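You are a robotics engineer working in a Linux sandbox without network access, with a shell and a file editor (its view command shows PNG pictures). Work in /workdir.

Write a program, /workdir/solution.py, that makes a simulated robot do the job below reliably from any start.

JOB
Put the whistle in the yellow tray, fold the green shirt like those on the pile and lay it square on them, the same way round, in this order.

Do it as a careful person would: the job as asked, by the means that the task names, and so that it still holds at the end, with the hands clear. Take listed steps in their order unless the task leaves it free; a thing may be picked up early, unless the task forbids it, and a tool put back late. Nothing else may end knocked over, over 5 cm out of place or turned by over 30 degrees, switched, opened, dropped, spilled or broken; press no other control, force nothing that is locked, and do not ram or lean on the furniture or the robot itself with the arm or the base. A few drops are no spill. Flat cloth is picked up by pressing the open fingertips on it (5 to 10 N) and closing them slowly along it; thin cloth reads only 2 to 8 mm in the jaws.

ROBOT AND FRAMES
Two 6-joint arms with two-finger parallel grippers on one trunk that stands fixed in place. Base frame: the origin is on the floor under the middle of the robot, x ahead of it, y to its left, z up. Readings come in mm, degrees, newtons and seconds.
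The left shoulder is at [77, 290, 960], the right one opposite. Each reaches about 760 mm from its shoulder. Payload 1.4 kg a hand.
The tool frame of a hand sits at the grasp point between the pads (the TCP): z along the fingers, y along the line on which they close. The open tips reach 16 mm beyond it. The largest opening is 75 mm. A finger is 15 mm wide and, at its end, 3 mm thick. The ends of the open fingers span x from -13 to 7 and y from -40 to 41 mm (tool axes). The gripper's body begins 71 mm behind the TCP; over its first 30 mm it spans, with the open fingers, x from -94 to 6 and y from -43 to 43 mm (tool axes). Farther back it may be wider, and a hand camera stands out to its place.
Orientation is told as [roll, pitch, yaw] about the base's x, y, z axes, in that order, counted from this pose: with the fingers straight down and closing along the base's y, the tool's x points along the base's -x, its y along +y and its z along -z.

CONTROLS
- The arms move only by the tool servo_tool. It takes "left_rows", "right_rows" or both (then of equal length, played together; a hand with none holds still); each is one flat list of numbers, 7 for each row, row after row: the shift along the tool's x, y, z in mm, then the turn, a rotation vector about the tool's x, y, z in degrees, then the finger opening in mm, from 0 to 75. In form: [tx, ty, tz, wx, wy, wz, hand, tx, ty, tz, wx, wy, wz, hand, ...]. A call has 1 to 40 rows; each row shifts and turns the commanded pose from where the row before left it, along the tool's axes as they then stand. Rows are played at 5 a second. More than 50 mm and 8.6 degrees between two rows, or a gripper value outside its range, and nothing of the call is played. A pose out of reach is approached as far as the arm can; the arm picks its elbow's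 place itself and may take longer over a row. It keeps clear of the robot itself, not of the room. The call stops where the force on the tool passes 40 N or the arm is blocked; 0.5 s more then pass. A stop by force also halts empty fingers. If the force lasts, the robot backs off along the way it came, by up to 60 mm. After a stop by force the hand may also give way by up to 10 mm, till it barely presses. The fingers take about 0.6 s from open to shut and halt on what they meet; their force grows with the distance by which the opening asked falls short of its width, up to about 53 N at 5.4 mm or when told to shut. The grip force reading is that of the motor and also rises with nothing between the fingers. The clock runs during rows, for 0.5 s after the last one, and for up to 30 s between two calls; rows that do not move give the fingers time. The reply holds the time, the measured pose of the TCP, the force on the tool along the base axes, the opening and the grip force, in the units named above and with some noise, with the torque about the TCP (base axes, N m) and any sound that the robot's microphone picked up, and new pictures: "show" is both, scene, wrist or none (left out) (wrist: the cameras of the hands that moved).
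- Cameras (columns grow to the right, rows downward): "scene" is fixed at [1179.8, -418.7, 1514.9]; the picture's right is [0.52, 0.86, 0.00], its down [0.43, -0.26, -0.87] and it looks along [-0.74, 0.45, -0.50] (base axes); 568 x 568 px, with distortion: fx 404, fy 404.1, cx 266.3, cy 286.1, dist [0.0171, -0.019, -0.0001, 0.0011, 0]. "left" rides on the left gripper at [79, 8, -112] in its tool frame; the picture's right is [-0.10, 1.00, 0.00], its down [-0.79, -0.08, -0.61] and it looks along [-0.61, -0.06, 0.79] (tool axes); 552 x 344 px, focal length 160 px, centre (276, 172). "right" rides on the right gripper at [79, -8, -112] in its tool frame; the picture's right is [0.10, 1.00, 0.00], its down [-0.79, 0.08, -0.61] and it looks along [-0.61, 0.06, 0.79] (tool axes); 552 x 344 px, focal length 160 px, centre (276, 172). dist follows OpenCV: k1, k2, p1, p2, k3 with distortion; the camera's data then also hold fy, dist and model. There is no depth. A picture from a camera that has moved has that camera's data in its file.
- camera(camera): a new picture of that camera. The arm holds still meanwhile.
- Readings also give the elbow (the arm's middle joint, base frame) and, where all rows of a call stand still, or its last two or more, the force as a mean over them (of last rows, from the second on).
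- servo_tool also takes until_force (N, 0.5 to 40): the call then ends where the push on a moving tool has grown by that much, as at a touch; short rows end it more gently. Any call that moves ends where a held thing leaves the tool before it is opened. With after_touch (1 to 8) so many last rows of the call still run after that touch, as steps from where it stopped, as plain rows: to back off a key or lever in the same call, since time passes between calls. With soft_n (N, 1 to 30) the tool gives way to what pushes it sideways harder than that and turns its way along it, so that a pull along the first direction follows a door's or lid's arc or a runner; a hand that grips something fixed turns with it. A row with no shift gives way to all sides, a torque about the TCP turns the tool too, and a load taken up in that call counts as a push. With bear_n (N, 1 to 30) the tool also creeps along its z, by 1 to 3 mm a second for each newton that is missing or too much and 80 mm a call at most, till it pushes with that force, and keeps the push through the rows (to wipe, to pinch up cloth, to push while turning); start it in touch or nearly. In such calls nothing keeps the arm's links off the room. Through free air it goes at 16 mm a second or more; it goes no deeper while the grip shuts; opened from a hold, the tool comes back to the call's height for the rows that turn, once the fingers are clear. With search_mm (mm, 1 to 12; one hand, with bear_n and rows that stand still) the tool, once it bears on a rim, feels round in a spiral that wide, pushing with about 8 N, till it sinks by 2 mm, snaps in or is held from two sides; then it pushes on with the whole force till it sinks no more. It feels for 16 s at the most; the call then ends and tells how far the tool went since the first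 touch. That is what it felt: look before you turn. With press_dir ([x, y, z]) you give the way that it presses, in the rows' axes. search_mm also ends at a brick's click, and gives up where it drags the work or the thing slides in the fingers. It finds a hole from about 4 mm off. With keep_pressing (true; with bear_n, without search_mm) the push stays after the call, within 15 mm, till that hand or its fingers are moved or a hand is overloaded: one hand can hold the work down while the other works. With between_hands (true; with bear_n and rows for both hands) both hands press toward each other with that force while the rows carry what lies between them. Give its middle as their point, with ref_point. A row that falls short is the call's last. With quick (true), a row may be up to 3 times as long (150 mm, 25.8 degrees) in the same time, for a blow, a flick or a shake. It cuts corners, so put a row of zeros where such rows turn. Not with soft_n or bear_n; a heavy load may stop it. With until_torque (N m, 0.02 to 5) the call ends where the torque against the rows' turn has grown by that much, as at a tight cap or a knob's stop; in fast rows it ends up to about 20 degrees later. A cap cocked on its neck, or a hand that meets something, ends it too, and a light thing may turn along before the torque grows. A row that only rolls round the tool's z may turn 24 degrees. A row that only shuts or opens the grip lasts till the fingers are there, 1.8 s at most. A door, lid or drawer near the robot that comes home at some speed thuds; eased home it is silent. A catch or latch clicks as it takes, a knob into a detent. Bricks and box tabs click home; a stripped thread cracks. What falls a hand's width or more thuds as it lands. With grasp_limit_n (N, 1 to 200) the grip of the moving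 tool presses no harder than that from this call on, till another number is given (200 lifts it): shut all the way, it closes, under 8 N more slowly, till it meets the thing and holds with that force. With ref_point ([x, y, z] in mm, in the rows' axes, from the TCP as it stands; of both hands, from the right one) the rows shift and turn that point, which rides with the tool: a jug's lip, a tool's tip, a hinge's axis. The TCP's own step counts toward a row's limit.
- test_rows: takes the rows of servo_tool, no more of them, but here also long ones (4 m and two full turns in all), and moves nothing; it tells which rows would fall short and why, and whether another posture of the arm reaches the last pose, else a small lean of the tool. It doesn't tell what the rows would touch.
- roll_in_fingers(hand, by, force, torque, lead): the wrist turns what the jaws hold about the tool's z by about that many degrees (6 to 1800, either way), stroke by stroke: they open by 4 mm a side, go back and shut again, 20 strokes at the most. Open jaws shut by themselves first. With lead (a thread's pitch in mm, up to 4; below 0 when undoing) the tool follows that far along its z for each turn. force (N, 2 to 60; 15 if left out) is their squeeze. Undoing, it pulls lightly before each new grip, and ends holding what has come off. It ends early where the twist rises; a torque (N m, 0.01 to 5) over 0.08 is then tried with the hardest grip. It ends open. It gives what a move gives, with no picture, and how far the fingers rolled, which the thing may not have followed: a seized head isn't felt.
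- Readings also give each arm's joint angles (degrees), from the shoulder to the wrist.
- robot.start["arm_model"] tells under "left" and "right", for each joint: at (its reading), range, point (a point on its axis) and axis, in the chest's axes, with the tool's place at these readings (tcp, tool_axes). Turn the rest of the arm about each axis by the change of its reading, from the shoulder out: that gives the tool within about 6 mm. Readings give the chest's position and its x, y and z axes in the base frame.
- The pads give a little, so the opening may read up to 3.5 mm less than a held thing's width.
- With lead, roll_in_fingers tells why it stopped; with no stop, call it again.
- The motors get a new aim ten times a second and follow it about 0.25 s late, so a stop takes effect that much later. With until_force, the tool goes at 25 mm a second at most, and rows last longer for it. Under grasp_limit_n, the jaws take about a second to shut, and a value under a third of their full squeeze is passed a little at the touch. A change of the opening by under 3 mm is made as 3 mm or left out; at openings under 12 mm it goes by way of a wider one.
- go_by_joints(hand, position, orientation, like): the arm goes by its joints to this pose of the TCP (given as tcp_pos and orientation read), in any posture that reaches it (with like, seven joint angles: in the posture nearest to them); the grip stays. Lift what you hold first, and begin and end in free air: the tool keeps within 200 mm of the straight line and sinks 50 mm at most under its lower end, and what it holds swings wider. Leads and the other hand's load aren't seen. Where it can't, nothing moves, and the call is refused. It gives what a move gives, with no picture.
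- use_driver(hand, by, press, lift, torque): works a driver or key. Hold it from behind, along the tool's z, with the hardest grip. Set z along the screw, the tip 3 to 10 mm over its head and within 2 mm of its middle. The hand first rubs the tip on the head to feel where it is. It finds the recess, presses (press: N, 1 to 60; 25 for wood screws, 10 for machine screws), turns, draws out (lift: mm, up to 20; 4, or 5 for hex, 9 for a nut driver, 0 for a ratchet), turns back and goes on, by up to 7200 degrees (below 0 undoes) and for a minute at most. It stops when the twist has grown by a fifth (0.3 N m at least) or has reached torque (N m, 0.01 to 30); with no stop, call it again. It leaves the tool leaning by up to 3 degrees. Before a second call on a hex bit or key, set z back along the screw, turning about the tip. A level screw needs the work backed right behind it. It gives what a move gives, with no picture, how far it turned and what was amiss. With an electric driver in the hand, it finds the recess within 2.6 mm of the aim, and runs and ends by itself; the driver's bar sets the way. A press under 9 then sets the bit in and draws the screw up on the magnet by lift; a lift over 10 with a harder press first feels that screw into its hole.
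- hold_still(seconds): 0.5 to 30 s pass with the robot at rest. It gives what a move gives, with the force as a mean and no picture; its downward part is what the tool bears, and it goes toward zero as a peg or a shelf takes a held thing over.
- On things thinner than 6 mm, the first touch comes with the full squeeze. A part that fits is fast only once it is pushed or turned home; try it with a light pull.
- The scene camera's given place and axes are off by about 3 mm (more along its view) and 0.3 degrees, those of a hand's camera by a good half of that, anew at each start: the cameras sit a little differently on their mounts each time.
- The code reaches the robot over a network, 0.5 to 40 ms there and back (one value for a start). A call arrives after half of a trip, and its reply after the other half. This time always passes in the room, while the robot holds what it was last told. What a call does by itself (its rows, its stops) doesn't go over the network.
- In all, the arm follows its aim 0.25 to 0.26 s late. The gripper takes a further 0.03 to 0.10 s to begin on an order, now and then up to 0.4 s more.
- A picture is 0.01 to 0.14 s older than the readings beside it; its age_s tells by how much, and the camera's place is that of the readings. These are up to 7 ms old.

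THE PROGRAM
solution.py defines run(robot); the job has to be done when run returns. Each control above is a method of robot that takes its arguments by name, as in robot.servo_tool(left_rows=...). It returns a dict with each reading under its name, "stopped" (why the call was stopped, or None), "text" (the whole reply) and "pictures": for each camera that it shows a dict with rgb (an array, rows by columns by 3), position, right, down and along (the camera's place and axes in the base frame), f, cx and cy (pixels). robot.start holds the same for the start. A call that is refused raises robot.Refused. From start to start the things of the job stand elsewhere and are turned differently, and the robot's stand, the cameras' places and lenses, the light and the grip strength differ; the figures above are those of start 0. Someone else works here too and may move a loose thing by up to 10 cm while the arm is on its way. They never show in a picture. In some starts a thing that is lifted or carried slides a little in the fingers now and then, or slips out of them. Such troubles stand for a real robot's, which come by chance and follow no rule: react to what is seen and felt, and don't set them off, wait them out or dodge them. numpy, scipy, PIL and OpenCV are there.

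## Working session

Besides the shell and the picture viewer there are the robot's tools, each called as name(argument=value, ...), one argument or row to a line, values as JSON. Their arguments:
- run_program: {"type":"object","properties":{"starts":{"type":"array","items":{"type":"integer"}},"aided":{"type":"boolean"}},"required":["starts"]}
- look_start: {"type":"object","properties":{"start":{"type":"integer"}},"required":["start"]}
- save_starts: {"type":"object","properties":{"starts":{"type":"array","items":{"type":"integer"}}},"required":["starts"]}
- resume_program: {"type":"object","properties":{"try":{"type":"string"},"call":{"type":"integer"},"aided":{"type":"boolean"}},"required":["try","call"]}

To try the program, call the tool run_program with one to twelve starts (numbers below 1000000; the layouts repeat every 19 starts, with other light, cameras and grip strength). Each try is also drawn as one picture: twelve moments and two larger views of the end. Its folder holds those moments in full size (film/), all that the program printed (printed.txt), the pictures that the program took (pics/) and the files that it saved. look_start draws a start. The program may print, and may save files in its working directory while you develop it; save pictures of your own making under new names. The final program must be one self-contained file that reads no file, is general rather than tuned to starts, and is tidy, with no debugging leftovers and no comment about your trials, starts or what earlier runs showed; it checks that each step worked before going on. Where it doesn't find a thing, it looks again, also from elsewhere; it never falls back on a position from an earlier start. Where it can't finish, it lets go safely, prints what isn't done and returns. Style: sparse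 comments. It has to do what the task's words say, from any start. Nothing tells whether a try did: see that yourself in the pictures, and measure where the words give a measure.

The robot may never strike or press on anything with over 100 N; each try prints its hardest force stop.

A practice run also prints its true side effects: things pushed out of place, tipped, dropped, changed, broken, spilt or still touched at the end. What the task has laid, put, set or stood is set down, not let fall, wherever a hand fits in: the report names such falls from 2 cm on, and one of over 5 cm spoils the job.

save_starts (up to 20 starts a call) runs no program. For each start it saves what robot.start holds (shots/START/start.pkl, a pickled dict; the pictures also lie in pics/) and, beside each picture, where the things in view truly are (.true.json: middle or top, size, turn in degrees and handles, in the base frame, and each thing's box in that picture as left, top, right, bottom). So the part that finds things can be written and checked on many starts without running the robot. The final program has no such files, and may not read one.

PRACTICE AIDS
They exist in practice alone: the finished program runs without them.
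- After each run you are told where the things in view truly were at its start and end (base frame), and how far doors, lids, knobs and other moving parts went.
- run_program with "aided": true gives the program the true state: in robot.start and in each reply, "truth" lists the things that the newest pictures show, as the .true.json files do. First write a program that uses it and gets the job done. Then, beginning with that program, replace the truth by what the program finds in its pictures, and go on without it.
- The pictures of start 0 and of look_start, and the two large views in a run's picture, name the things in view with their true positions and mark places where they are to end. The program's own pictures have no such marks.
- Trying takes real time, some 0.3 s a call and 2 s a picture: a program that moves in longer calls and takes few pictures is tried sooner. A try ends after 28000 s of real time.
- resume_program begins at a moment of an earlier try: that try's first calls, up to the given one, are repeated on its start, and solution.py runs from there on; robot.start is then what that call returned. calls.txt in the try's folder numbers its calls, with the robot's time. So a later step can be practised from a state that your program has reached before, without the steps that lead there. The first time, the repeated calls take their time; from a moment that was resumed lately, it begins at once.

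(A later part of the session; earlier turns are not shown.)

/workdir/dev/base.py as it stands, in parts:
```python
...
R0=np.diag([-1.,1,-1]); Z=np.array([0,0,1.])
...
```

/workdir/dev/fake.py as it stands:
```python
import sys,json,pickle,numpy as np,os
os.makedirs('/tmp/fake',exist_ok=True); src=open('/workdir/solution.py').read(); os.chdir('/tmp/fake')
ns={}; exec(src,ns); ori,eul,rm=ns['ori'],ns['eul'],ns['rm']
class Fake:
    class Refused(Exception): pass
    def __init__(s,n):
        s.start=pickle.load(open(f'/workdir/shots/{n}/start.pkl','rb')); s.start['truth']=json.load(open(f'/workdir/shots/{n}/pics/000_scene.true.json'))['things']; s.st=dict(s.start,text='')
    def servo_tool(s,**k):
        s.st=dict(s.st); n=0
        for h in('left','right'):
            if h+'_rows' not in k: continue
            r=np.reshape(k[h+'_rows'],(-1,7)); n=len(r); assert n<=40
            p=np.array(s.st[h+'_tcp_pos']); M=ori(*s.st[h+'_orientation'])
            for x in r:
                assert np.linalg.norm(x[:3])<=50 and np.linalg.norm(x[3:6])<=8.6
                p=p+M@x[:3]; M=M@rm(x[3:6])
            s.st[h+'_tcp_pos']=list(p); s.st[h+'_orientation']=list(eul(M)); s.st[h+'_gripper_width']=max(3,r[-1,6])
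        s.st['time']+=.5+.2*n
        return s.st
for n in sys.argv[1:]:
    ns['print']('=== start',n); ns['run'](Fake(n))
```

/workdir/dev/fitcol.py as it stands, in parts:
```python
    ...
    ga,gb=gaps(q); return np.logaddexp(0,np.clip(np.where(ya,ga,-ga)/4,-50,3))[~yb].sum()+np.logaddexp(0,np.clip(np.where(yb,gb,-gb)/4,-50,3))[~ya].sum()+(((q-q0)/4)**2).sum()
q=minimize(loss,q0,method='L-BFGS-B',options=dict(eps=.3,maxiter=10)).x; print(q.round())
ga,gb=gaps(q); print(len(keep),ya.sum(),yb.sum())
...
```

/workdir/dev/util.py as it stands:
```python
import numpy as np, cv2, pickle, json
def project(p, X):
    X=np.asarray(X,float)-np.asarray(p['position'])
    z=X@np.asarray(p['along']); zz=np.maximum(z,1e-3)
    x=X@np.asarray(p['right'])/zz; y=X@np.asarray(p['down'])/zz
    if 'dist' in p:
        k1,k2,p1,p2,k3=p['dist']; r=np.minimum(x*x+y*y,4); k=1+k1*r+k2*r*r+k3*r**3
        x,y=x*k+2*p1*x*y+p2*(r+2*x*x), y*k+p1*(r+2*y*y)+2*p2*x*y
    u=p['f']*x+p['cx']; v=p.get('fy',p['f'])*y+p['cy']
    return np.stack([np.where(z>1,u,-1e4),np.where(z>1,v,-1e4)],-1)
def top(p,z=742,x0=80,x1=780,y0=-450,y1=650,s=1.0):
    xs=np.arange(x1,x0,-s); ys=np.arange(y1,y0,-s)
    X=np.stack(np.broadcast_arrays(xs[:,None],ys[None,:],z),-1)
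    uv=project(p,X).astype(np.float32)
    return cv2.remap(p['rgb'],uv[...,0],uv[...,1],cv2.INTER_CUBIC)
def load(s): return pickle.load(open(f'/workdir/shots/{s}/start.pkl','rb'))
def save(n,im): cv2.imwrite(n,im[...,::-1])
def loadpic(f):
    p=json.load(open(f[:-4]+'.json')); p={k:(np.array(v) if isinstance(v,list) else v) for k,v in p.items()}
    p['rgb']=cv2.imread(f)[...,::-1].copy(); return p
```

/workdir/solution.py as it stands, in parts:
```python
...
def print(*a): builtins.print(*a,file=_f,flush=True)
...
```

View /workdir/dev/t.png

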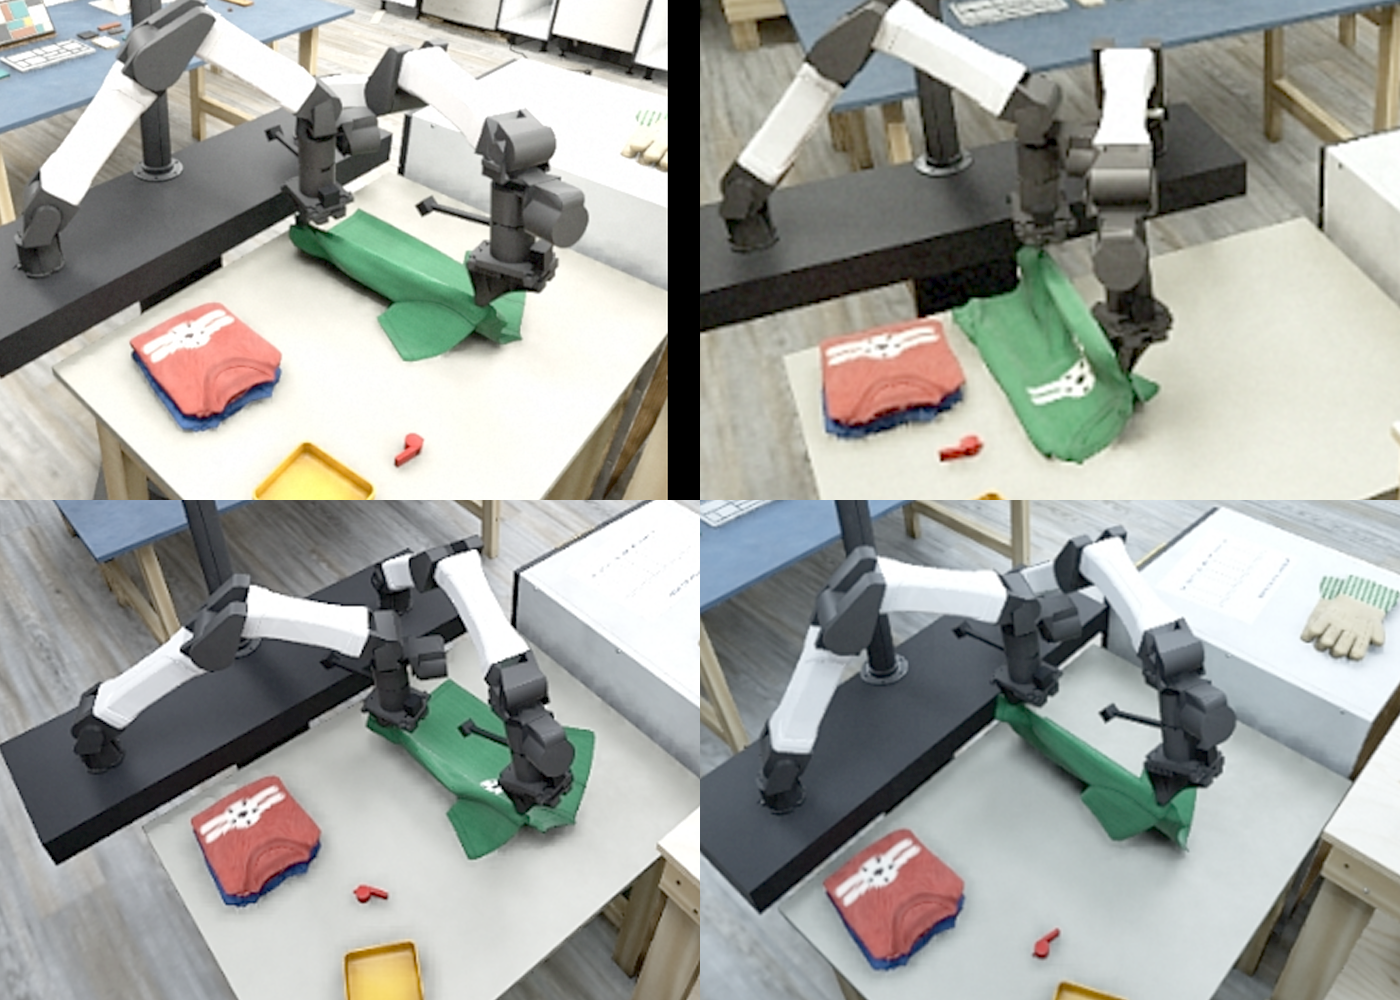

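```bash
cd /workdir/dev; python3 - <<'E'
from util import *
st=load(0); m=st['arm_model']['left']
print(m.keys() if isinstance(m,dict) else type(m))
for j in m['joints']: print({k:(np.round(v,2).tolist()) for k,v in j.items() if k!='name'})
print(st.keys())
E
cat ../runs/006_start0/solution.py | tail -40 | cut -c1-220
```

```text
dict_keys(['at', 'range', 'point', 'axis', 'slides', 'tcp', 'tool_axes'])
        s.carry({L:[[250,430,950]],R:[[250,-400,950]]},end={L:ori(0,0,0),R:ori(0,0,0)},step=45,**kw)
    def snap(s,cam='scene'):
        r=s.r.camera(camera=cam); return r
    def log(s,tag,*hs):
        for h in hs:
            print(f"{tag:10s} t={s.last['time']:.1f} {h[0]} tip",s.tip(h),'ori',s.last[h+'_orientation'],'F',s.last.get(h+'_mean force',s.last[h+'_wrist_force']),'w',s.last[h+'_gripper_width'],'gf',s.last[h+'_finger_forc
def thing(r,name):
    return next((t for t in r['truth'] if t['name']==name),None)
def shirt_frame(t):
    c=np.array(t['own_corners'])[:,:2]; o=(c[0]+c[1])/2; v=(c[0]-c[1]); v/=np.linalg.norm(v); u=np.array([v[1],-v[0]])
    return o,u,v
def ang(u): return np.degrees(np.arctan2(u[1],u[0]))
def report(r):
    t=thing(r,'green soccer shirt'); print({k:t[k] for k in t if k!='name'} if t else None)
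import json
def run(robot):
    b=Bot(robot); rng=np.random.default_rng(int(robot.start['pictures']['scene']['f']*10))
    b.carry({L:[[330,400,880]],R:[[330,-400,880]]},end={L:ori(0,0,0),R:ori(0,0,0)},step=45,grip=30)
    out=[]
    def pose(h,lo,hi):
        while True:
            p=rng.uniform(lo,hi); az=ang(p-BASE[h]); M=lean(h,p,ori(0,0,az+rng.uniform(-95,95)),rng.uniform(-5,50))
            p0,M0=b.pos(h),b.rot(h); w=rv(M@M0.T); mid=np.array([max(p[0],330),p[1],p[2]])
            if ok(h,p,M) and all(ok(h,p0+(mid-p0)*t,rm(w*t)@M0) for t in (.25,.5,.75,1)): return [(mid,M),(p,M)]
    for i in range(500):
        if i%3==0: goals={R:pose(R,[150,-300,756],[290,250,900])}
        else:
            while True:
                goals={R:pose(R,[240,-250,756],[520,240,1000]),L:pose(L,[240,-200,756],[580,300,1000])}
                d=goals[L][1][0]-goals[R][1][0]
                if d[1]>-10 and abs(d[2])<40 and 110<np.linalg.norm(d) and d[1]<190 : break
        rows={}
        for h,ps in goals.items():
            p0,M0=b.pos(h),b.rot(h); o=[]
            for p,M in ps: o+=[*(M0.T@(p-p0)),*rv(M0.T@M),30]; p0,M0=p,M
            rows[h+'_rows']=[float(x) for x in o]
        try: t=extra(robot.test_rows(**rows)['text'])
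        except robot.Refused as e: t='REF '+str(e)
        out.append([{h:[(b.pos(h).tolist(),b.rot(h).tolist())]+[(p.tolist(),M.tolist()) for p,M in goals.get(h,[(b.pos(h),b.rot(h))]*2)] for h in (L,R)},t])
    json.dump(out,open('probe.json','w'))Traceback (most recent call last):
  File "<stdin>", line 4, in <module>
KeyError: 'joints'
```

```bash
cd /workdir/dev; python3 - <<'E'
from util import *
st=load(0); m=st['arm_model']['left']
for k in m: print(k,np.round(m[k],2).tolist())
E
cat > plan.py <<'E'
import numpy as np, cv2, time
from scipy.spatial.transform import Rotation as Rot
from scipy.optimize import minimize
from scipy import ndimage
L,R='left','right'
Z=np.array([0,0,1.]); R0=np.diag([-1.,1,-1])
BASE={L:np.array([60,300.,960]),R:np.array([60,-300.,960])}
TABLE=740
def ori(r,p,y): return Rot.from_euler('xyz',[r,p,y],degrees=True).as_matrix()@R0
def eul(M): return Rot.from_matrix(M@R0).as_euler('xyz',degrees=True)
def rv(M): return Rot.from_matrix(M).as_rotvec(degrees=True)
def rm(w): return Rot.from_rotvec(w,degrees=True).as_matrix()
def wrap(a): return (a+180)%360-180
def dot(a,b): return (a*b).sum(-1)
def norm(a): return np.sqrt(dot(a,a))
def unit(a): return a/norm(a)[...,None]
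def dirn(a): return np.array([np.cos(np.radians(a)),np.sin(np.radians(a))])
def ang(u): return np.degrees(np.arctan2(u[1],u[0]))
def frame(q):
    """Tool axes for (tilt about x, tilt about y, yaw)."""
    f=q.reshape(-1,3)
    return (rm(f*[1,1,0])@rm(f*Z)@R0).reshape(*q.shape,3)
def angles(M):
    z=M[:,2]; axis=np.cross(-Z,z); tilt=axis/max(norm(axis),1e-9)*np.degrees(np.arccos(np.clip(-z[2],-1,1)))
    return tilt+Z*eul(rm(-tilt)@M)[2]
RADII=np.array([45,48,50,50,42,42,42,42,42,55,46,42,34,20,20,20,20,26,10,16,17.])
def posture(h,tip,M,floor=TABLE):
    x,y,z=M[...,0],M[...,1],M[...,2]; p=tip-16*z
    W=p-166.3*z-44*x; e=unit((W-BASE[h])*[1,1,0]); n=np.cross(Z,e)
    l=unit(z-dot(z,n)[...,None]*n); k=np.cross(l,n); P=W-74*l; S=BASE[h]+20*e
    D=norm(P-S); v=unit(P-S); a=(264**2+D*D-252.3**2)/(2*D)
    E=S+a[...,None]*v+np.sqrt(np.maximum(264**2-a*a,400))[...,None]*np.cross(v,n)
    f=unit(P-E); up=np.cross(f,n)
    j4=np.degrees(np.arctan2(-dot(l,up),dot(l,f)))-13.8
    j5=np.degrees(np.arcsin(dot(z,n)))
    j6=np.degrees(np.arctan2(dot(y,k),-dot(x,k)))
    E2=E+42*up; B=p-88*z-44*x
    C=[S+(E-S)*t for t in (.1,.4,.7,1)]+[E2+(P-E2)*t for t in (0,.2,.4,.6,.8)]+[P,W,W+68*k,W+45*z]
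    C+=[B+s*y+t*x for s in (-21,21) for t in (-32,32)]+[p-50*z-10*x,p,p+79*x-112*z,p+25*x-112*z]
    C=np.stack(C,-2); H=C[...,9:,:]
    bar=(np.hypot(np.maximum(H[...,0]-170,0),np.maximum(H[...,2]-864,0))-RADII[9:]).min(-1)
    post=(np.hypot(C[...,3:,0],C[...,3:,1])-RADII[3:]).min(-1)
    own=(norm(C[...,:4,None,:]-C[...,None,13:,:])-RADII[:4,None]-RADII[13:]).min((-1,-2))
    low=np.delete(H[...,2]-RADII[9:],[8,9],-1).min(-1)-floor
    return C,np.maximum(np.stack([D-497,165-D,abs(j4)-80,abs(j5)-72,abs(j6)-108,4-bar,70-post,15-own,18-low],-1),0)
def gaps(A,B):
    d2=dot(A,A)[...,:,None]+dot(B,B)[...,None,:]-2*A@np.swapaxes(B,-1,-2)
    return np.sqrt(np.maximum(d2,0))-RADII[:,None]-RADII
GAP=28
NUDGE=np.vstack([np.zeros(3),.01*np.eye(3)])[:,None]
def optimise(X,q,want,weight,level,floor,start=None,fixed=None):
    """Orientations along fingertip paths X that keep the arms within their ranges and apart."""
    hs=list(X); n=len(X[hs[0]])
    def cost(flat):
        Q=dict(zip(hs,flat.reshape(-1,n,3))); C=dict(fixed or {}); own={}
        for h in hs:
            qs=Q[h]+NUDGE; M=frame(qs); C[h],over=posture(h,X[h],M,floor)
            own[h]=dot(over,over)+dot(weight[h],(qs-want[h])**2)+level[h]*(57*M[...,2,1])**2
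        total=0; grad=[]
        for h in hs:
            o=C[L if h==R else R]; near=(np.maximum(GAP-gaps(C[h],o[0]),0)**2).sum((-1,-2))*.5
            c=own[h]+near; g=(c[1:]-c[0]).T/.01; total+=own[h][0].sum()+near[0].sum()/len(hs)
            if start:
                d=np.diff(np.vstack([start[h],Q[h]]),axis=0); total+=.1*(d*d).sum(); g+=.2*d; g[:-1]-=.2*d[1:]
            grad.append(g)
        return total,np.ravel(grad)
    r=minimize(cost,np.ravel([q[h] for h in hs]),jac=True,method='L-BFGS-B',options=dict(maxiter=80,ftol=1e-4))
    return dict(zip(hs,r.x.reshape(-1,n,3))),r.fun
E
cat > feas.py <<'E'
from plan import *
np.set_printoptions(precision=0,suppress=True,linewidth=170)
rng=np.random.default_rng(0)
def solve(P,yaw,lev=0,floor=800,wy=.01):
    X={h:np.array([P[h]],float) for h in P}; best=None
    for t in range(14):
        w={h:yaw[h]+(180*rng.integers(-1,2) if t>3 else 0) for h in P}; w={h:np.array([0,0,w[h] if abs(w[h])<150 else yaw[h]]) for h in P}
        q={h:(w[h]+rng.normal(0,[30,30,15]))[None] for h in P}
        Q,c=optimise(X,q,w,{h:np.array([.005,.005,wy]) for h in P},{h:lev for h in P},floor)
        if best is None or c<best[1]: best=Q,c
    Q,c=best; CC={h:posture(h,X[h],frame(Q[h]),floor) for h in P}
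    return f"c{c:4.0f} gap{gaps(CC[L][0],CC[R][0]).min():3.0f} viol{max(CC[h][1].max() for h in P):3.0f} L{Q[L][0]} R{Q[R][0]}"
if __name__=='__main__':
  for pc,pa in (((273,-266),-6),((354,-232),4),((296,-81),-16),((291,-79),17)):
    pc=np.array(pc); pu,pv=dirn(pa),dirn(pa+90)
    for near,far in ((L,R),(R,L)):
        print(pc,'near',near)
        for name,v,z in (('right low',-90,805),('right 180',-75,960),('left 320',50,1100),('left low',90,805)):
            print('  %-10s'%name,solve({near:[*(pc-pu*80+pv*v),z],far:[*(pc+pu*60+pv*v),z]},{L:pa,R:pa}))
E
time python3 feas.py
```

```text
at [31.25, 16.28, 0.0, 92.16, 71.47, 89.75, 31.08]
range [[-148.0, 173.0], [-88.0, 118.0], [0.0, 0.0], [2.0, 175.0], [-88.0, 88.0], [2.0, 178.0], [-118.0, 118.0]]
point [[60.0, 300.0, -40.9], [77.1, 289.6, 0.0], [77.1, 289.6, 0.0], [140.3, 251.2, 253.4], [355.3, 120.8, 232.9], [389.1, 100.2, 158.9], [355.3, 120.6, 123.6]]
axis [[0.0, 0.0, -1.0], [0.52, 0.85, 0.0], [0.0, 0.0, 0.0], [0.52, 0.85, 0.0], [0.52, 0.85, 0.0], [0.85, -0.52, 0.0], [0.0, 0.0, 1.0]]
[ 273 -266] near left
  right low  c   9 gap 30 viol  0 L[-41.   6.  -3.] R[-0.  0. -6.]
  right 180  c  12 gap 28 viol  0 L[-48.   4. -13.] R[ 3. -4. -6.]
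  left 320   c  11 gap 28 viol  0 L[-38. -11.  -3.] R[  8. -25.  -6.]
  left low   c   3 gap 28 viol  0 L[-18.   2.  -2.] R[16. -3. -1.]
[ 273 -266] near right
  right low  c  15 gap 28 viol  0 L[-50. -21.  -2.] R[ 10.   5. -10.]
  right 180  c  17 gap 28 viol  0 L[-52. -24.  -2.] R[ 4. -2. -6.]
  left 320   c  21 gap 53 viol  0 L[-46. -26.  -3.] R[ 17. -33.  -6.]
  left low   c   4 gap 28 viol  0 L[-23.   1.  -9.] R[ 13.  -3. -10.]
[ 354 -232] near left
  right low  c   7 gap 28 viol  0 L[-35. -15.   7.] R[2. 1. 5.]
  right 180  c  11 gap 28 viol  0 L[-44. -10.   5.] R[ 2. -7.  4.]
  left 320   c  12 gap 28 viol  0 L[-36. -17.   7.] R[ 12. -24.   5.]
  left low   c   3 gap 28 viol  0 L[-18.  -2.   9.] R[15. -1. 10.]
[ 354 -232] near right
  right low  c  15 gap 28 viol  0 L[-45. -31.   8.] R[ 4. -4.  3.]
  right 180  c  17 gap 28 viol  0 L[-49. -32.   8.] R[ 2. -2.  4.]
  left 320   c  18 gap 44 viol  0 L[-41. -32.   8.] R[ 12. -25.   3.]
  left low   c   4 gap 28 viol  0 L[-21.  -4.   2.] R[15.  1.  0.]
[296 -81] near left
  right low  c   3 gap 28 viol  0 L[ -4.  -4. -14.] R[  2.  22. -18.]
  right 180  c   3 gap 28 viol  0 L[-17.   4. -10.] R[ 16.  -3. -12.]
  left 320   c   7 gap 29 viol  0 L[-22. -12. -15.] R[ 16. -21. -17.]
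  left low   c   2 gap 28 viol  0 L[ -4. -13. -15.] R[  4.  17. -16.]
[296 -81] near right
  right low  c   4 gap 28 viol  0 L[-23.   4. -13.] R[ 16.  -4. -18.]
  right 180  c   6 gap 28 viol  0 L[-30.  -4. -14.] R[  9. -14. -17.]
  left 320   c   9 gap 28 viol  0 L[-33. -15. -13.] R[ 20. -12. -17.]
  left low   c   3 gap 28 viol  0 L[-16.   2. -20.] R[ 17.  -6. -22.]
[291 -79] near left
  right low  c   3 gap 28 viol  0 L[-16.  -6.  22.] R[17.  1. 21.]
  right 180  c   5 gap 28 viol  0 L[-28.  -4.  21.] R[13. -1. 15.]
  left 320   c   8 gap 28 viol  0 L[-19. -15.  19.] R[ 27. -11.  15.]
  left low   c   5 gap 28 viol  0 L[-18.   2.  17.] R[23.  9. 22.]
[291 -79] near right
  right low  c   3 gap 28 viol  0 L[-17.  -1.  13.] R[13.  8. 11.]
  right 180  c   4 gap 28 viol  0 L[-22.  -7.  14.] R[11.  3. 12.]
  left 320   c   7 gap 30 viol  0 L[-20. -17.  18.] R[ 22. -13.  17.]
  left low   c   3 gap 28 viol  0 L[-17.  -2.  13.] R[16.  4. 11.]Traceback (most recent call last):
  File "<stdin>", line 3, in <module>
    return _wrapfunc(a, 'round', decimals=decimals, out=out)
    return _wrapit(obj, method, *args, **kwds)
    result = getattr(arr, method)(*args, **kwds)
numpy._core._exceptions._UFuncOutputCastingError: Cannot cast ufunc 'multiply' output from dtype('float64') to dtype('bool') with casting rule 'same_kind'

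real	0m29.091s
user	0m57.303s
sys	0m0.104s
```

```bash
cd /workdir/dev; cat > bot.py <<'E'
import builtins
np.set_printoptions(precision=0,suppress=True,linewidth=200)
_f=open('log.txt','w')
def print(*a): builtins.print(*[str(x).replace('array','').replace('. ',' ').replace('.]',']').replace('.,',',').replace('  ',' ').replace('  ',' ') for x in a],file=_f,flush=True)
def extra(t): return ' | '.join(l for l in t.split('\n') if not l.startswith(('left_','right_','time','chest','left joints allow','right joints allow','stops so','pictures')))[:200]
OTHER={L:R,R:L}
class Bot:
    def __init__(s,robot):
        s.r=robot; s.last=robot.start; s.g={h:min(75,s.last[h+'_gripper_width']) for h in (L,R)}; s.yaw={h:s.q(h)[2] for h in (L,R)}; s.floor=TABLE
    def pos(s,h): return np.array(s.last[h+'_tcp_pos'])
    def rot(s,h): return ori(*s.last[h+'_orientation'])
    def tip(s,h): return s.pos(h)+16*s.rot(h)[:,2]
    def q(s,h): return angles(s.rot(h))
    def w(s,h): return s.last[h+'_gripper_width']
    def servo(s,rows,**kw):
        s.last=s.r.servo_tool(**{h+'_rows':[float(v) for v in np.ravel(r)] for h,r in rows.items()},**kw)
        for h,r in rows.items(): s.g[h]=r[-1][6]
        if extra(s.last['text']): print('TEXT',extra(s.last['text']))
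    def play(s,X,Q,grip,show=None,**kw):
        cur={h:(s.pos(h),s.rot(h)) for h in X}; rows={h:[] for h in X}
        for i in range(len(next(iter(X.values())))):
            to={h:frame(Q[h][i]) for h in X}; to={h:(X[h][i]-16*M[:,2],M) for h,M in to.items()}
            n=max(int(np.ceil(max(norm(to[h][0]-cur[h][0])/48,norm(rv(cur[h][1].T@to[h][1]))/8,1e-6))) for h in X)
            for h in X:
                w=rv(cur[h][1].T@to[h][1])/n; d=(to[h][0]-cur[h][0])/n; M=cur[h][1]
                for _ in range(n):
                    rows[h].append([*(M.T@d),*w,grip.get(h,s.g[h])]); M=M@rm(w)
            cur=to
        N=len(rows[h])
        for i in range(0,N,40):
            s.servo({h:r[i:i+40] for h,r in rows.items()},**kw,**({'show':show} if show and i+40>=N else {}))
            if s.last['stopped']: break
    def still(s,hs): return {h:posture(h,s.tip(h)[None,None],s.rot(h)[None,None])[0] for h in (L,R) if h not in hs}
    def settle(s,P,yaw,level=(),flip=(),stiff=.02,seeds=6):
        rng=np.random.default_rng(0); best=None; X={h:np.array([p],float) for h,p in P.items()}
        opts=[dict(yaw)]
        for h in flip: opts=[{**o,h:a} for o in opts for a in (wrap(o[h]),wrap(o[h]+180)) if abs(wrap(a-ang(X[h][0]-BASE[h])))<140]
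        for o in opts:
            want={h:o[h]*Z for h in P}
            for t in range(seeds):
                q={h:want[h]+(s.q(h)*[1,1,0] if t==0 else rng.normal(0,[25,25,12])) for h in P}
                Q,c=optimise(X,q,want,{h:np.array([.01,.01,stiff]) for h in P},{h:5*(h in level) for h in P},s.floor,fixed=s.still(P))
                c+=sum(((Q[h][0]-s.q(h))**2).sum() for h in P)*.001
                if best is None or c<best[0]: best=c,{h:Q[h][0] for h in P},o
        return best
    def carry(s,way,yaw={},end={},grip={},step=25,**kw):
        t0=time.process_time()
        y0=dict(s.yaw); s.yaw.update(yaw); s.yaw.update({h:q[2] for h,q in end.items()})
        pts={h:np.array([s.tip(h)]+[np.array(p,float) for p in ps]) for h,ps in way.items()}; K=len(next(iter(way.values())))
        seg=np.max([norm(np.diff(P,axis=0)) for P in pts.values()],axis=0); cnt=np.maximum(1,np.ceil(seg/step)).astype(int)
        last=end if len(end)==len(way) else {**s.settle({h:P[-1] for h,P in pts.items()},s.yaw,seeds=1)[1],**end}
        turn=max(norm(last[h]-s.q(h)) for h in way); cnt[0]+=max(0,int(turn/8)-cnt[:max(1,K-1)].sum())
        ts=np.concatenate([i+np.arange(1,n+1)/n for i,n in enumerate(cnt)]); n=len(ts)
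        ramp=np.minimum(1,np.arange(1,n+1)/(n if not end else cnt[:max(1,K-1)].sum()))[:,None]
        X={h:np.stack([np.interp(ts,np.arange(K+1),P[:,k]) for k in range(3)],1) for h,P in pts.items()}
        q={h:s.q(h)+ramp*(last[h]-s.q(h)) for h in way}
        want={h:q[h] if h in end else (y0[h]+ramp*(s.yaw[h]-y0[h]))*Z for h in way}
        weight={h:np.tile([.01,.01,.02],(n,1)) for h in way}
        for h in end: weight[h][-1]=10
        fixed=s.still(way)
        Q,_=optimise(X,q,want,weight,{h:0 for h in way},s.floor,{h:s.q(h) for h in way},fixed)
        C={h:posture(h,X[h],frame(Q[h]),s.floor) for h in way}; B={**fixed,**{h:c[0] for h,c in C.items()}}
        gap=gaps(B[L],B[R]).min(); bad={h:c[1].max(0) for h,c in C.items() if c[1].max()>5}
        if gap<20 or bad: print('  PLAN gap %.0f'%gap,bad,{h:P[-1] for h,P in pts.items()})
        s.cpu=getattr(s,'cpu',0)+time.process_time()-t0
        s.play(X,Q,grip,**kw)
    def fingers(s,hs,gs,**kw): s.servo({h:[[.2*(-1)**i*(len(gs)>2),0,0,0,0,0,g] for i,g in enumerate(gs)] for h in hs},**kw)
    def pinch(s,h,at,yaw,opening=45,z=742,force=7,flip=True,hover=None):
        p=np.array([*at,z]); o=OTHER[h]; P={h:p}; Y={h:yaw,o:s.yaw[o]}
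        if s.g[o]==0: P[o]=s.tip(o)*[1,1,0]+(z+14)*Z
        elif hover is not None: P[o]=np.array(hover,float)
        c,end,_=s.settle(P,Y,level=[h],flip=[h] if flip else [])
        y=s.yaw[o]
        s.carry({k:[p+100*Z,p+45*Z,p+10*Z] if k==h else [P[o]]*3 for k in P},end=end,grip={h:opening},step=40); s.yaw[o]=y
        for t in range(2):
            d=[float(v) for v in s.rot(h).T@-Z]
            s.servo({h:[[0,0,0,0,0,0,opening]]*8},bear_n=force,press_dir=d)
            s.fingers([h],list(np.arange(opening-4,11,-4.))+[0,0,0],bear_n=force,press_dir=d)
            s.fingers([h],[0]); print(f"pinch t{s.last['time']:.0f} {h[0]}",s.tip(h),s.q(h),'c%.0f'%c,'w',s.w(h))
            if s.w(h)>1: break
            s.carry({h:[p+15*Z,p+15*Z,p+10*Z]},end={h:end[h]},grip={h:opening})
    def release(s,hs,opening=24,away={}):
        print(f"release t{s.last['time']:.0f}",*[f"{h[0]} {s.tip(h)} {s.q(h)} w{s.w(h)}" for h in hs])
        s.fingers(hs,[opening,opening])
        s.carry({h:[s.tip(h)-20*s.rot(h)[:,2]+5*Z+away.get(h,0),s.tip(h)-30*s.rot(h)[:,2]+60*Z+away.get(h,0)] for h in hs},step=25)
    def park(s,**kw):
        s.carry({L:[[300,430,930]],R:[[300,-420,930]]},end={L:np.zeros(3),R:np.zeros(3)},step=48,**kw)
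def thing(r,name): return next((t for t in r['truth'] if t['name']==name),None)
def shirt_frame(t):
    c=np.array(t['own_corners'])[:,:2]; o=(c[0]+c[1])/2; v=unit(c[0]-c[1])
    return o,np.array([v[1],-v[0]]),v
def report(r,o=np.zeros(2),a=0):
    t=thing(r,'green soccer shirt'); P=(np.array(t['own_corners']+[t['neck']])[:,:2]-o)@np.array([dirn(a),dirn(a+90)]).T
    print('TRUTH hemL,hemR,slR,slL,neck',*P,'top',t['top_z']); return t
def way(*ps): return {h:[p[h] for p in ps] for h in ps[0]}
E
cat > e7.py <<'E'
T=742
VAR={404.0:(1,45,7),503.9:(-1,45,7),406.0:(1,60,7),383.8:(-1,60,7),394.5:(1,55,10),578.6:(-1,55,10),385.9:(1,70,7),571.8:(-1,70,7)}
def run(robot):
    t0=time.time()
    b=Bot(robot); f=robot.start['pictures']['scene']['f']; side,op,force=VAR[round(f,1)]; print(side,op,force)
    o,u,v=shirt_frame(thing(robot.start,'green soccer shirt')); a0=ang(u)
    pile=thing(robot.start,'folded red soccer shirt'); pc=np.array(pile['centre'][:2]); pa=pile['yaw']+90; pu=dirn(pa); pv=dirn(pa+90)
    c0=o+u*190
    b.pinch(R,c0-120*v,a0+90,hover=[380,430,900]); b.pinch(L,c0+120*v,a0+90)
    def pair(c,a,z,d=240): return {L:[*(c+d/2*dirn(a+90)),z],R:[*(c-d/2*dirn(a+90)),z]}
    a1=30 if side>0 else 5; u1=dirn(a1); v1=dirn(a1+90)
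    c1=np.array([305,max(pc[1]+250,90)]) if side>0 else np.array([255,min(pc[1]+330,max(180,pc[1]+260))])
    top=c1+u1*215
    b.carry(way(pair(c0,a0,T+50),pair((c0+top)/2,(a0+a1)/2,T+140),pair(top,a1,T+195)),yaw={h:b.yaw[h]+a1-a0 for h in (L,R)},step=20,show='scene')
    b.carry(way(*[pair(c1+u1*s,a1,T+z) for s,z in ((175,155),(70,55),(30,30),(0,8))]),step=15)
    b.release([L,R]); b.park(show='scene'); t=report(b.last,c1,a1)
    neck=np.array(t['neck'][:2]); UN,UF=212,348
    b.pinch(R,neck+u1*(UN-386)+v1*side*88,a1,op,force=force,z=745)
    b.pinch(L,neck+u1*(UF-386)+v1*side*88,a1,op,force=force,z=745)
    def line(n,a,w,z): return {R:[*(n+dirn(a)*(UN-386)+dirn(a+90)*side*w),z],L:[*(n+dirn(a)*(UF-386)+dirn(a+90)*side*w),z]}
    n2=pc+pu*92; P=781; g=op*.4; b.floor=780
    b.carry(way(line(neck,a1,80,T+60),line(neck,a1,20,T+220),line(neck,a1,0,T+350)),step=20,show='scene')
    b.carry(way(line(n2,pa,80,P+345-g)),yaw={h:b.yaw[h]+pa-a1 for h in (L,R)},step=20,show='scene')
    b.carry(way(line(n2,pa,-43,P+240-g),line(n2,pa,-100,P+180-g)),step=15,show='scene')
    b.carry(way(*[line(n2,pa,w,P+z) for w,z in ((-50,125),(20,65),(55,42),(95-g/2,28))]),step=15,show='scene')
    b.release([L,R]); b.park(show='scene'); report(b.last,pc,pa)
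    print('cpu',round(b.cpu),'wall',round(time.time()-t0))
E
cat plan.py bot.py e7.py > ../solution.py; time python3 fake.py 0 5 3 7 15 18 1 2; grep -E "===|pinch|PLAN|rele|cpu" /tmp/fake/log.txt | cut -c1-200
```

```text
=== start 0
pinch t10 r [391 118 752] [14 -2 84] c9 w 3
pinch t20 l [409 357 752] [ 0 -0 86] c9 w 3
release t28 l [245 207 750] [-17 3 109] w3 r [365 -1 750] [ 2 -2 119] w3
pinch t46 r [399 212 755] [ 18 -29 32] c14 w 3
pinch t54 l [517 280 755] [-3 4 30] c12 w 3
release t70 l [347 -57 809] [-20 1 1] w3 r [212 -68 809] [15 1 2] w3
cpu 3 wall 3
=== start 5
pinch t10 r [383 73 752] [ 4 -0 89] c8 w 3
pinch t19 l [387 313 752] [ 0 -0 89] c8 w 3
release t27 l [245 263 750] [ 0 -0 95] w3 r [265 23 750] [ 1 -1 95] w3
pinch t44 r [415 87 755] [ 1 -13 5] c2 w 3
pinch t52 l [551 99 755] [ -1 -13 -5] c17 w 3
release t70 l [ 344 -278 809] [-36 -13 -13] w3 r [ 208 -264 809] [ 8 -10 -7] w3
cpu 3 wall 4
=== start 3
pinch t10 r [438 130 752] [ 24 9 -69] c13 w 3
pinch t19 l [379 363 752] [ -1 -0 -76] c8 w 3
release t27 l [245 200 750] [ -0 -0 -60] w3 r [365 -8 750] [ 1 -2 -54] w3
pinch t42 r [402 284 755] [ 38 -30 51] c41 w 3
pinch t51 l [520 352 755] [ 0 -1 30] c24 w 3
release t68 l [347 -72 809] [-26 -6 -7] w3 r [211 -70 809] [21 -2 14] w3
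cpu 4 wall 4
=== start 7
pinch t9 r [425 11 752] [-0 -0 93] c9 w 3
pinch t19 l [412 251 752] [ -4 -0 -86] c8 w 3
release t26 l [245 198 750] [ -8 3 -84] w3 r [265 -42 750] [ 7 -3 95] w3
pinch t44 r [448 38 755] [ 1 -10 5] c1 w 3
pinch t54 l [584 50 755] [ -3 -25 -6] c27 w 3
release t71 l [ 371 -331 809] [-45 -25 -4] w3 r [ 235 -341 809] [ 5 -4 3] w3
cpu 2 wall 3
=== start 15
pinch t9 r [390 -19 752] [-0 -0 91] c8 w 3
pinch t19 l [386 221 752] [ -4 -0 -89] c8 w 3
release t28 l [245 194 750] [ -4 -5 -60] w3 r [365 -14 750] [ 5 1 120] w3
pinch t46 r [388 93 755] [ 5 -8 30] c2 w 3
pinch t55 l [506 161 755] [-3 5 31] c12 w 3
release t71 l [ 335 -188 809] [-23 -0 -7] w3 r [ 200 -174 809] [ 13 -5 -11] w3
cpu 4 wall 4
=== start 18
pinch t8 r [423 66 752] [ 2 1 -68] c5 w 3
pinch t17 l [357 296 752] [ -1 -0 -74] c5 w 3
release t25 l [245 231 750] [ -0 -0 -85] w3 r [265 -9 750] [ 8 9 -66] w3
pinch t42 r [412 132 755] [ 3 -23 7] c6 w 3
pinch t51 l [548 144 755] [-1 -9 -6] c16 w 3
release t69 l [ 367 -303 809] [-40 -20 -8] w3 r [ 231 -303 809] [ 7 -8 2] w3
cpu 3 wall 4
=== start 1
pinch t10 r [369 80 752] [ 3 -0 88] c8 w 3
pinch t19 l [375 320 752] [ 1 -0 88] c8 w 3
release t28 l [245 194 750] [-20 4 107] w3 r [365 -14 750] [ 2 -2 120] w3
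pinch t47 r [372 184 755] [ 13 -22 30] c8 w 3
pinch t56 l [490 252 755] [-6 11 30] c9 w 3
release t72 l [ 328 -136 809] [-20 1 4] w3 r [ 193 -153 809] [14 2 1] w3
cpu 4 wall 5
=== start 2
pinch t10 r [361 177 752] [22 -1 87] c13 w 3
pinch t20 l [359 417 752] [ 1 -0 -89] c12 w 3
release t28 l [245 300 750] [ -4 1 -84] w3 r [265 60 750] [ 4 -3 92] w3
pinch t46 r [389 196 755] [ 8 -34 14] c15 w 3
pinch t56 l [525 208 755] [ 0 -3 4] c16 w 3
release t73 l [ 326 -174 809] [-22 5 -18] w3 r [ 195 -136 809] [ 18 -5 -12] w3
cpu 4 wall 4
real	0m31.598s
user	1m2.001s
sys	0m0.303s
```

run_program(
  starts=[0,5,3,7,15,18,1,2],
  aided=true,
)

```text
start 0: the program ran to its end; ended at 98 s after 28 calls; force stops 0; side effects: none; picture: runs/009_start0/film.png
truly, at the start (base frame, mm): whistle middle [573.0, -120.0, 749.0], turned -167.0 degrees; tray top [574.0, -224.0, 744.0], turned -87.0 degrees; green soccer shirt middle [415.0, 237.0, 742.0], its own corners (two of the hem, then the upper outer ends) [[222.0, 402.0, 742.0], [199.0, 102.0, 742.0], [498.0, 0.0, 743.0], [533.0, 459.0, 743.0]], the middle of its top edge [594.0, 223.0, 742.0], 100% lying open; folded red soccer shirt middle [301.0, -147.0, 770.0], turned -85.0 degrees; folded blue soccer shirt middle [308.0, -152.0, 750.0], turned -87.0 degrees; yellow tray middle [574.0, -224.0, 753.0], turned -87.0 degrees
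truly, at the end (base frame, mm): whistle middle [573.0, -120.0, 749.0], turned -167.0 degrees; tray top [574.0, -224.0, 744.0], turned -87.0 degrees; green soccer shirt middle [288.0, -133.0, 793.0], its own corners (two of the hem, then the upper outer ends) [[367.0, -100.0, 782.0], [355.0, -146.0, 782.0], [334.0, -136.0, 782.0], [316.0, -168.0, 797.0]], the middle of its top edge [390.0, -101.0, 782.0], 31% lying open; folded red soccer shirt middle [301.0, -147.0, 770.0], turned -85.0 degrees; folded blue soccer shirt middle [308.0, -152.0, 750.0], turned -87.0 degrees; bar drawing middle [310.0, 780.0, 876.0], its own corners [[188.0, 907.0, 876.0], [217.0, 630.0, 877.0], [432.0, 653.0, 876.0], [403.0, 930.0, 876.0]], 100% lying open; bar unit top drawer middle [332.0, 780.0, 793.0], slid to 0.0 (shut 0.0, open 420.0); yellow tray middle [574.0, -224.0, 753.0], turned -87.0 degrees
truly, parts that move: bar unit top drawer slides from 0 (shut) to 420 (open) mm: 0 at the start, 0 to 0 on the way, 0 at the end

start 5: the program ran to its end; ended at 98 s after 28 calls; force stops 0; side effects: none; picture: runs/009_start5/film.png
truly, at the start (base frame, mm): whistle middle [586.0, -102.0, 749.0], turned -101.0 degrees; tray top [552.0, -244.0, 744.0], turned -86.0 degrees; green soccer shirt middle [401.0, 193.0, 742.0], its own corners (two of the hem, then the upper outer ends) [[198.0, 347.0, 742.0], [193.0, 46.0, 742.0], [498.0, -39.0, 743.0], [506.0, 421.0, 743.0]], the middle of its top edge [581.0, 190.0, 742.0], 100% lying open; folded red soccer shirt middle [299.0, -187.0, 770.0], turned -96.0 degrees; folded blue soccer shirt middle [304.0, -194.0, 750.0], turned -98.0 degrees; yellow tray middle [552.0, -244.0, 753.0], turned -86.0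 degrees
truly, at the end (base frame, mm): whistle middle [586.0, -102.0, 749.0], turned -101.0 degrees; tray top [552.0, -244.0, 744.0], turned -86.0 degrees; green soccer shirt middle [278.0, -162.0, 793.0], its own corners (two of the hem, then the upper outer ends) [[361.0, -146.0, 782.0], [340.0, -169.0, 782.0], [307.0, -132.0, 790.0], [271.0, -196.0, 782.0]], the middle of its top edge [388.0, -171.0, 782.0], 29% lying open; folded red soccer shirt middle [299.0, -187.0, 770.0], turned -96.0 degrees; folded blue soccer shirt middle [304.0, -194.0, 750.0], turned -98.0 degrees; bar drawing middle [310.0, 730.0, 876.0], its own corners [[188.0, 857.0, 876.0], [217.0, 580.0, 877.0], [432.0, 603.0, 876.0], [403.0, 880.0, 876.0]], 100% lying open; bar unit top drawer middle [332.0, 730.0, 793.0], slid to 0.0 (shut 0.0, open 420.0); yellow tray middle [552.0, -244.0, 753.0], turned -86.0 degrees; bar unit second drawer middle [329.0, 730.0, 653.0], slid to 0.0 (shut 0.0, open 420.0); work gloves middle [576.0, 728.0, 889.0], turned -82.0 degrees
truly, parts that move: bar unit top drawer slides from 0 (shut) to 420 (open) mm: 0 at the start, 0 to 0 on the way, 0 at the end; bar unit second drawer slides from 0 (shut) to 420 (open) mm: 0 at the start, 0 to 0 on the way, 0 at the end

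start 3: the program ran to its end; ended at 94 s after 28 calls; force stops 0; side effects: none; picture: runs/009_start3/film.png
truly, at the start (base frame, mm): whistle middle [494.0, -65.0, 749.0], turned 34.0 degrees; tray top [623.0, -126.0, 744.0], turned -118.0 degrees; green soccer shirt middle [423.0, 250.0, 742.0], its own corners (two of the hem, then the upper outer ends) [[187.0, 345.0, 742.0], [262.0, 53.0, 742.0], [578.0, 52.0, 743.0], [463.0, 498.0, 743.0]], the middle of its top edge [597.0, 295.0, 742.0], 100% lying open; folded red soccer shirt middle [292.0, -154.0, 770.0], turned -91.0 degrees; folded blue soccer shirt middle [298.0, -161.0, 750.0], turned -93.0 degrees; yellow tray middle [623.0, -126.0, 753.0], turned -118.0 degrees
truly, at the end (base frame, mm): whistle middle [494.0, -65.0, 749.0], turned 34.0 degrees; tray top [623.0, -126.0, 744.0], turned -118.0 degrees; green soccer shirt middle [278.0, -150.0, 794.0], its own corners (two of the hem, then the upper outer ends) [[362.0, -139.0, 782.0], [357.0, -212.0, 782.0], [301.0, -159.0, 782.0], [335.0, -165.0, 782.0]], the middle of its top edge [376.0, -133.0, 790.0], 31% lying open; folded red soccer shirt middle [292.0, -154.0, 770.0], turned -91.0 degrees; folded blue soccer shirt middle [298.0, -161.0, 750.0], turned -93.0 degrees; bar drawing middle [310.0, 780.0, 876.0], its own corners [[188.0, 907.0, 876.0], [217.0, 630.0, 877.0], [432.0, 653.0, 876.0], [403.0, 930.0, 876.0]], 100% lying open; bar unit top drawer middle [332.0, 780.0, 793.0], slid to 0.0 (shut 0.0, open 420.0); work gloves middle [576.0, 778.0, 889.0], turned -82.0 degrees
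truly, parts that move: bar unit top drawer slides from 0 (shut) to 420 (open) mm: 0 at the start, 0 to 0 on the way, 0 at the end; bar unit second drawer slides from 0 (shut) to 420 (open) mm: 0 at the start, 0 to 0 on the way, 0 at the end

start 7: the program ran to its end; ended at 107 s after 28 calls; force stops 0; side effects: none; picture: runs/009_start7/film.png
truly, at the start (base frame, mm): whistle middle [488.0, -174.0, 749.0], turned -104.0 degrees; tray top [604.0, -303.0, 744.0], turned -79.0 degrees; green soccer shirt middle [434.0, 131.0, 742.0], its own corners (two of the hem, then the upper outer ends) [[221.0, 271.0, 742.0], [237.0, -30.0, 742.0], [547.0, -93.0, 743.0], [523.0, 366.0, 743.0]], the middle of its top edge [614.0, 141.0, 742.0], 100% lying open; folded red soccer shirt middle [311.0, -252.0, 770.0], turned -86.0 degrees; folded blue soccer shirt middle [318.0, -257.0, 750.0], turned -88.0 degrees
truly, at the end (base frame, mm): whistle middle [488.0, -174.0, 749.0], turned -104.0 degrees; tray top [604.0, -303.0, 744.0], turned -79.0 degrees; green soccer shirt middle [313.0, -272.0, 794.0], its own corners (two of the hem, then the upper outer ends) [[403.0, -216.0, 782.0], [365.0, -303.0, 782.0], [299.0, -259.0, 782.0], [340.0, -256.0, 782.0]], the middle of its top edge [415.0, -282.0, 785.0], 30% lying open; folded red soccer shirt middle [311.0, -252.0, 770.0], turned -86.0 degrees; folded blue soccer shirt middle [318.0, -257.0, 750.0], turned -88.0 degrees; bar drawing middle [310.0, 680.0, 876.0], its own corners [[188.0, 807.0, 876.0], [217.0, 530.0, 877.0], [432.0, 553.0, 876.0], [403.0, 830.0, 876.0]], 100% lying open; bar unit top drawer middle [332.0, 680.0, 793.0], slid to 0.0 (shut 0.0, open 420.0); yellow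 tray middle [604.0, -303.0, 753.0], turned -79.0 degrees; work gloves middle [576.0, 678.0, 889.0], turned -82.0 degrees
truly, parts that move: bar unit top drawer slides from 0 (shut) to 420 (open) mm: 0 at the start, 0 to 0 on the way, 0 at the end; orbital sander switch slides from 0 (shut) to 13 (open) mm: 0 at the start, 0 to 0 on the way, 0 at the end

start 15: the program ran to its end; ended at 103 s after 28 calls; force stops 0; side effects: none; picture: runs/009_start15/film.png
truly, at the start (base frame, mm): whistle middle [508.0, -174.0, 749.0], turned 76.0 degrees; tray top [629.0, -235.0, 744.0], turned -67.0 degrees; green soccer shirt middle [403.0, 101.0, 742.0], its own corners (two of the hem, then the upper outer ends) [[196.0, 249.0, 742.0], [200.0, -52.0, 743.0], [507.0, -128.0, 743.0], [500.0, 333.0, 743.0]], the middle of its top edge [583.0, 104.0, 742.0], 100% lying open; folded red soccer shirt middle [273.0, -266.0, 770.0], turned -96.0 degrees; folded blue soccer shirt middle [278.0, -273.0, 750.0], turned -98.0 degrees
truly, at the end (base frame, mm): whistle middle [508.0, -174.0, 749.0], turned 76.0 degrees; tray top [629.0, -235.0, 744.0], turned -67.0 degrees; green soccer shirt middle [267.0, -279.0, 795.0], its own corners (two of the hem, then the upper outer ends) [[334.0, -262.0, 782.0], [349.0, -317.0, 782.0], [322.0, -270.0, 782.0], [262.0, -301.0, 794.0]], the middle of its top edge [369.0, -279.0, 782.0], 30% lying open; folded red soccer shirt middle [273.0, -266.0, 770.0], turned -96.0 degrees; folded blue soccer shirt middle [278.0, -273.0, 750.0], turned -98.0 degrees; bar drawing middle [310.0, 680.0, 876.0], its own corners [[188.0, 807.0, 876.0], [217.0, 530.0, 877.0], [432.0, 553.0, 876.0], [403.0, 830.0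, 876.0]], 100% lying open; bar unit top drawer middle [332.0, 680.0, 793.0], slid to 0.0 (shut 0.0, open 420.0); work gloves middle [576.0, 678.0, 889.0], turned -82.0 degrees; yellow tray middle [629.0, -235.0, 753.0], turned -67.0 degrees
truly, parts that move: bar unit top drawer slides from 0 (shut) to 420 (open) mm: 0 at the start, 0 to 0 on the way, 0 at the end; orbital sander switch slides from 0 (shut) to 13 (open) mm: 0 at the start, 0 to 0 on the way, 0 at the end; sander pad turns from 0 (shut) to 360 (open) degrees: 0 at the start, 0 to 0 on the way, 0 at the end

start 18: the program ran to its end; ended at 107 s after 28 calls; force stops 0; side effects: none; picture: runs/009_start18/film.png
truly, at the start (base frame, mm): whistle middle [634.0, -24.0, 749.0], turned 161.0 degrees; tray top [540.0, -261.0, 744.0], turned -92.0 degrees; green soccer shirt middle [404.0, 185.0, 742.0], its own corners (two of the hem, then the upper outer ends) [[166.0, 273.0, 742.0], [249.0, -16.0, 742.0], [565.0, -8.0, 743.0], [438.0, 434.0, 743.0]], the middle of its top edge [578.0, 235.0, 742.0], 100% lying open; folded red soccer shirt middle [313.0, -219.0, 770.0], turned -90.0 degrees; folded blue soccer shirt middle [319.0, -225.0, 750.0], turned -93.0 degrees; yellow tray middle [540.0, -261.0, 753.0], turned -92.0 degrees
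truly, at the end (base frame, mm): whistle middle [634.0, -24.0, 749.0], turned 161.0 degrees; tray top [540.0, -261.0, 744.0], turned -92.0 degrees; green soccer shirt middle [301.0, -210.0, 795.0], its own corners (two of the hem, then the upper outer ends) [[376.0, -220.0, 784.0], [359.0, -272.0, 786.0], [313.0, -200.0, 797.0], [347.0, -229.0, 782.0]], the middle of its top edge [407.0, -217.0, 783.0], 30% lying open; folded red soccer shirt middle [313.0, -219.0, 770.0], turned -90.0 degrees; folded blue soccer shirt middle [319.0, -225.0, 750.0], turned -93.0 degrees; bar drawing middle [310.0, 730.0, 876.0], its own corners [[188.0, 857.0, 876.0], [217.0, 580.0, 877.0], [432.0, 603.0, 876.0], [403.0, 880.0, 876.0]], 100% lying open; bar unit top drawer middle [332.0, 730.0, 793.0], slid to 0.0 (shut 0.0, open 420.0); yellow tray middle [540.0, -261.0, 753.0], turned -92.0 degrees; work gloves middle [576.0, 728.0, 889.0], turned -82.0 degrees; bar unit second drawer middle [329.0, 730.0, 653.0], slid to 0.0 (shut 0.0, open 420.0)
truly, parts that move: bar unit top drawer slides from 0 (shut) to 420 (open) mm: 0 at the start, 0 to 0 on the way, 0 at the end; bar unit second drawer slides from 0 (shut) to 420 (open) mm: 0 at the start, 0 to 0 on the way, 0 at the end; orbital sander switch slides from 0 (shut) to 13 (open) mm: 0 at the start, 0 to 0 on the way, 0 at the end

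start 1: the program ran to its end; ended at 105 s after 28 calls; force stops 0; side effects: none; picture: runs/009_start1/film.png
truly, at the start (base frame, mm): whistle middle [591.0, -101.0, 749.0], turned -58.0 degrees; tray top [515.0, -239.0, 744.0], turned -91.0 degrees; green soccer shirt middle [387.0, 200.0, 742.0], its own corners (two of the hem, then the upper outer ends) [[186.0, 356.0, 742.0], [178.0, 55.0, 742.0], [482.0, -33.0, 743.0], [494.0, 427.0, 743.0]], the middle of its top edge [567.0, 195.0, 742.0], 100% lying open; folded red soccer shirt middle [284.0, -223.0, 770.0], turned -83.0 degrees; folded blue soccer shirt middle [291.0, -226.0, 750.0], turned -86.0 degrees; yellow tray middle [515.0, -239.0, 753.0], turned -91.0 degrees
truly, at the end (base frame, mm): whistle middle [591.0, -101.0, 749.0], turned -58.0 degrees; tray top [515.0, -239.0, 744.0], turned -91.0 degrees; green soccer shirt middle [267.0, -196.0, 789.0], its own corners (two of the hem, then the upper outer ends) [[330.0, -174.0, 782.0], [362.0, -256.0, 782.0], [326.0, -213.0, 782.0], [268.0, -211.0, 782.0]], the middle of its top edge [364.0, -161.0, 783.0], 32% lying open; folded red soccer shirt middle [284.0, -223.0, 770.0], turned -83.0 degrees; folded blue soccer shirt middle [291.0, -226.0, 750.0], turned -86.0 degrees; bar drawing middle [310.0, 730.0, 876.0], its own corners [[188.0, 857.0, 876.0], [217.0, 580.0, 877.0], [432.0, 603.0, 876.0], [403.0, 880.0, 876.0]], 100% lying open; bar unit top drawer middle [332.0, 730.0, 793.0], slid to 0.0 (shut 0.0, open 420.0); yellow tray middle [515.0, -239.0, 753.0], turned -91.0 degrees; work gloves middle [576.0, 728.0, 889.0], turned -82.0 degrees
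truly, parts that move: bar unit top drawer slides from 0 (shut) to 420 (open) mm: 0 at the start, 0 to 0 on the way, 0 at the end; orbital sander switch slides from 0 (shut) to 13 (open) mm: 0 at the start, 0 to 0 on the way, 0 at the end

start 2: the program ran to its end; ended at 115 s after 32 calls; force stops 0; side effects: none; picture: runs/009_start2/film.png
truly, at the start (base frame, mm): whistle middle [489.0, -19.0, 749.0], turned -124.0 degrees; tray top [575.0, -148.0, 744.0], turned -73.0 degrees; green soccer shirt middle [375.0, 297.0, 742.0], its own corners (two of the hem, then the upper outer ends) [[169.0, 446.0, 742.0], [171.0, 145.0, 742.0], [478.0, 68.0, 743.0], [474.0, 528.0, 743.0]], the middle of its top edge [555.0, 299.0, 742.0], 100% lying open; folded red soccer shirt middle [296.0, -81.0, 770.0], turned -106.0 degrees; folded blue soccer shirt middle [297.0, -90.0, 750.0], turned -109.0 degrees; yellow tray middle [575.0, -148.0, 753.0], turned -73.0 degrees
truly, at the end (base frame, mm): whistle middle [489.0, -19.0, 749.0], turned -124.0 degrees; tray top [575.0, -148.0, 744.0], turned -73.0 degrees; green soccer shirt middle [291.0, -108.0, 791.0], its own corners (two of the hem, then the upper outer ends) [[400.0, -75.0, 782.0], [358.0, -160.0, 782.0], [308.0, -75.0, 787.0], [341.0, -93.0, 782.0]], the middle of its top edge [378.0, -165.0, 794.0], 32% lying open; folded red soccer shirt middle [296.0, -81.0, 770.0], turned -106.0 degrees; folded blue soccer shirt middle [297.0, -90.0, 750.0], turned -109.0 degrees; bar drawing middle [310.0, 830.0, 876.0], its own corners [[188.0, 957.0, 876.0], [217.0, 680.0, 877.0], [432.0, 703.0, 876.0], [403.0, 980.0, 876.0]], 100% lying open; bar unit top drawer middle [332.0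, 830.0, 793.0], slid to 0.0 (shut 0.0, open 420.0); yellow tray middle [575.0, -148.0, 753.0], turned -73.0 degrees
truly, parts that move: bar unit top drawer slides from 0 (shut) to 420 (open) mm: 0 at the start, 0 to 0 on the way, 0 at the end
```

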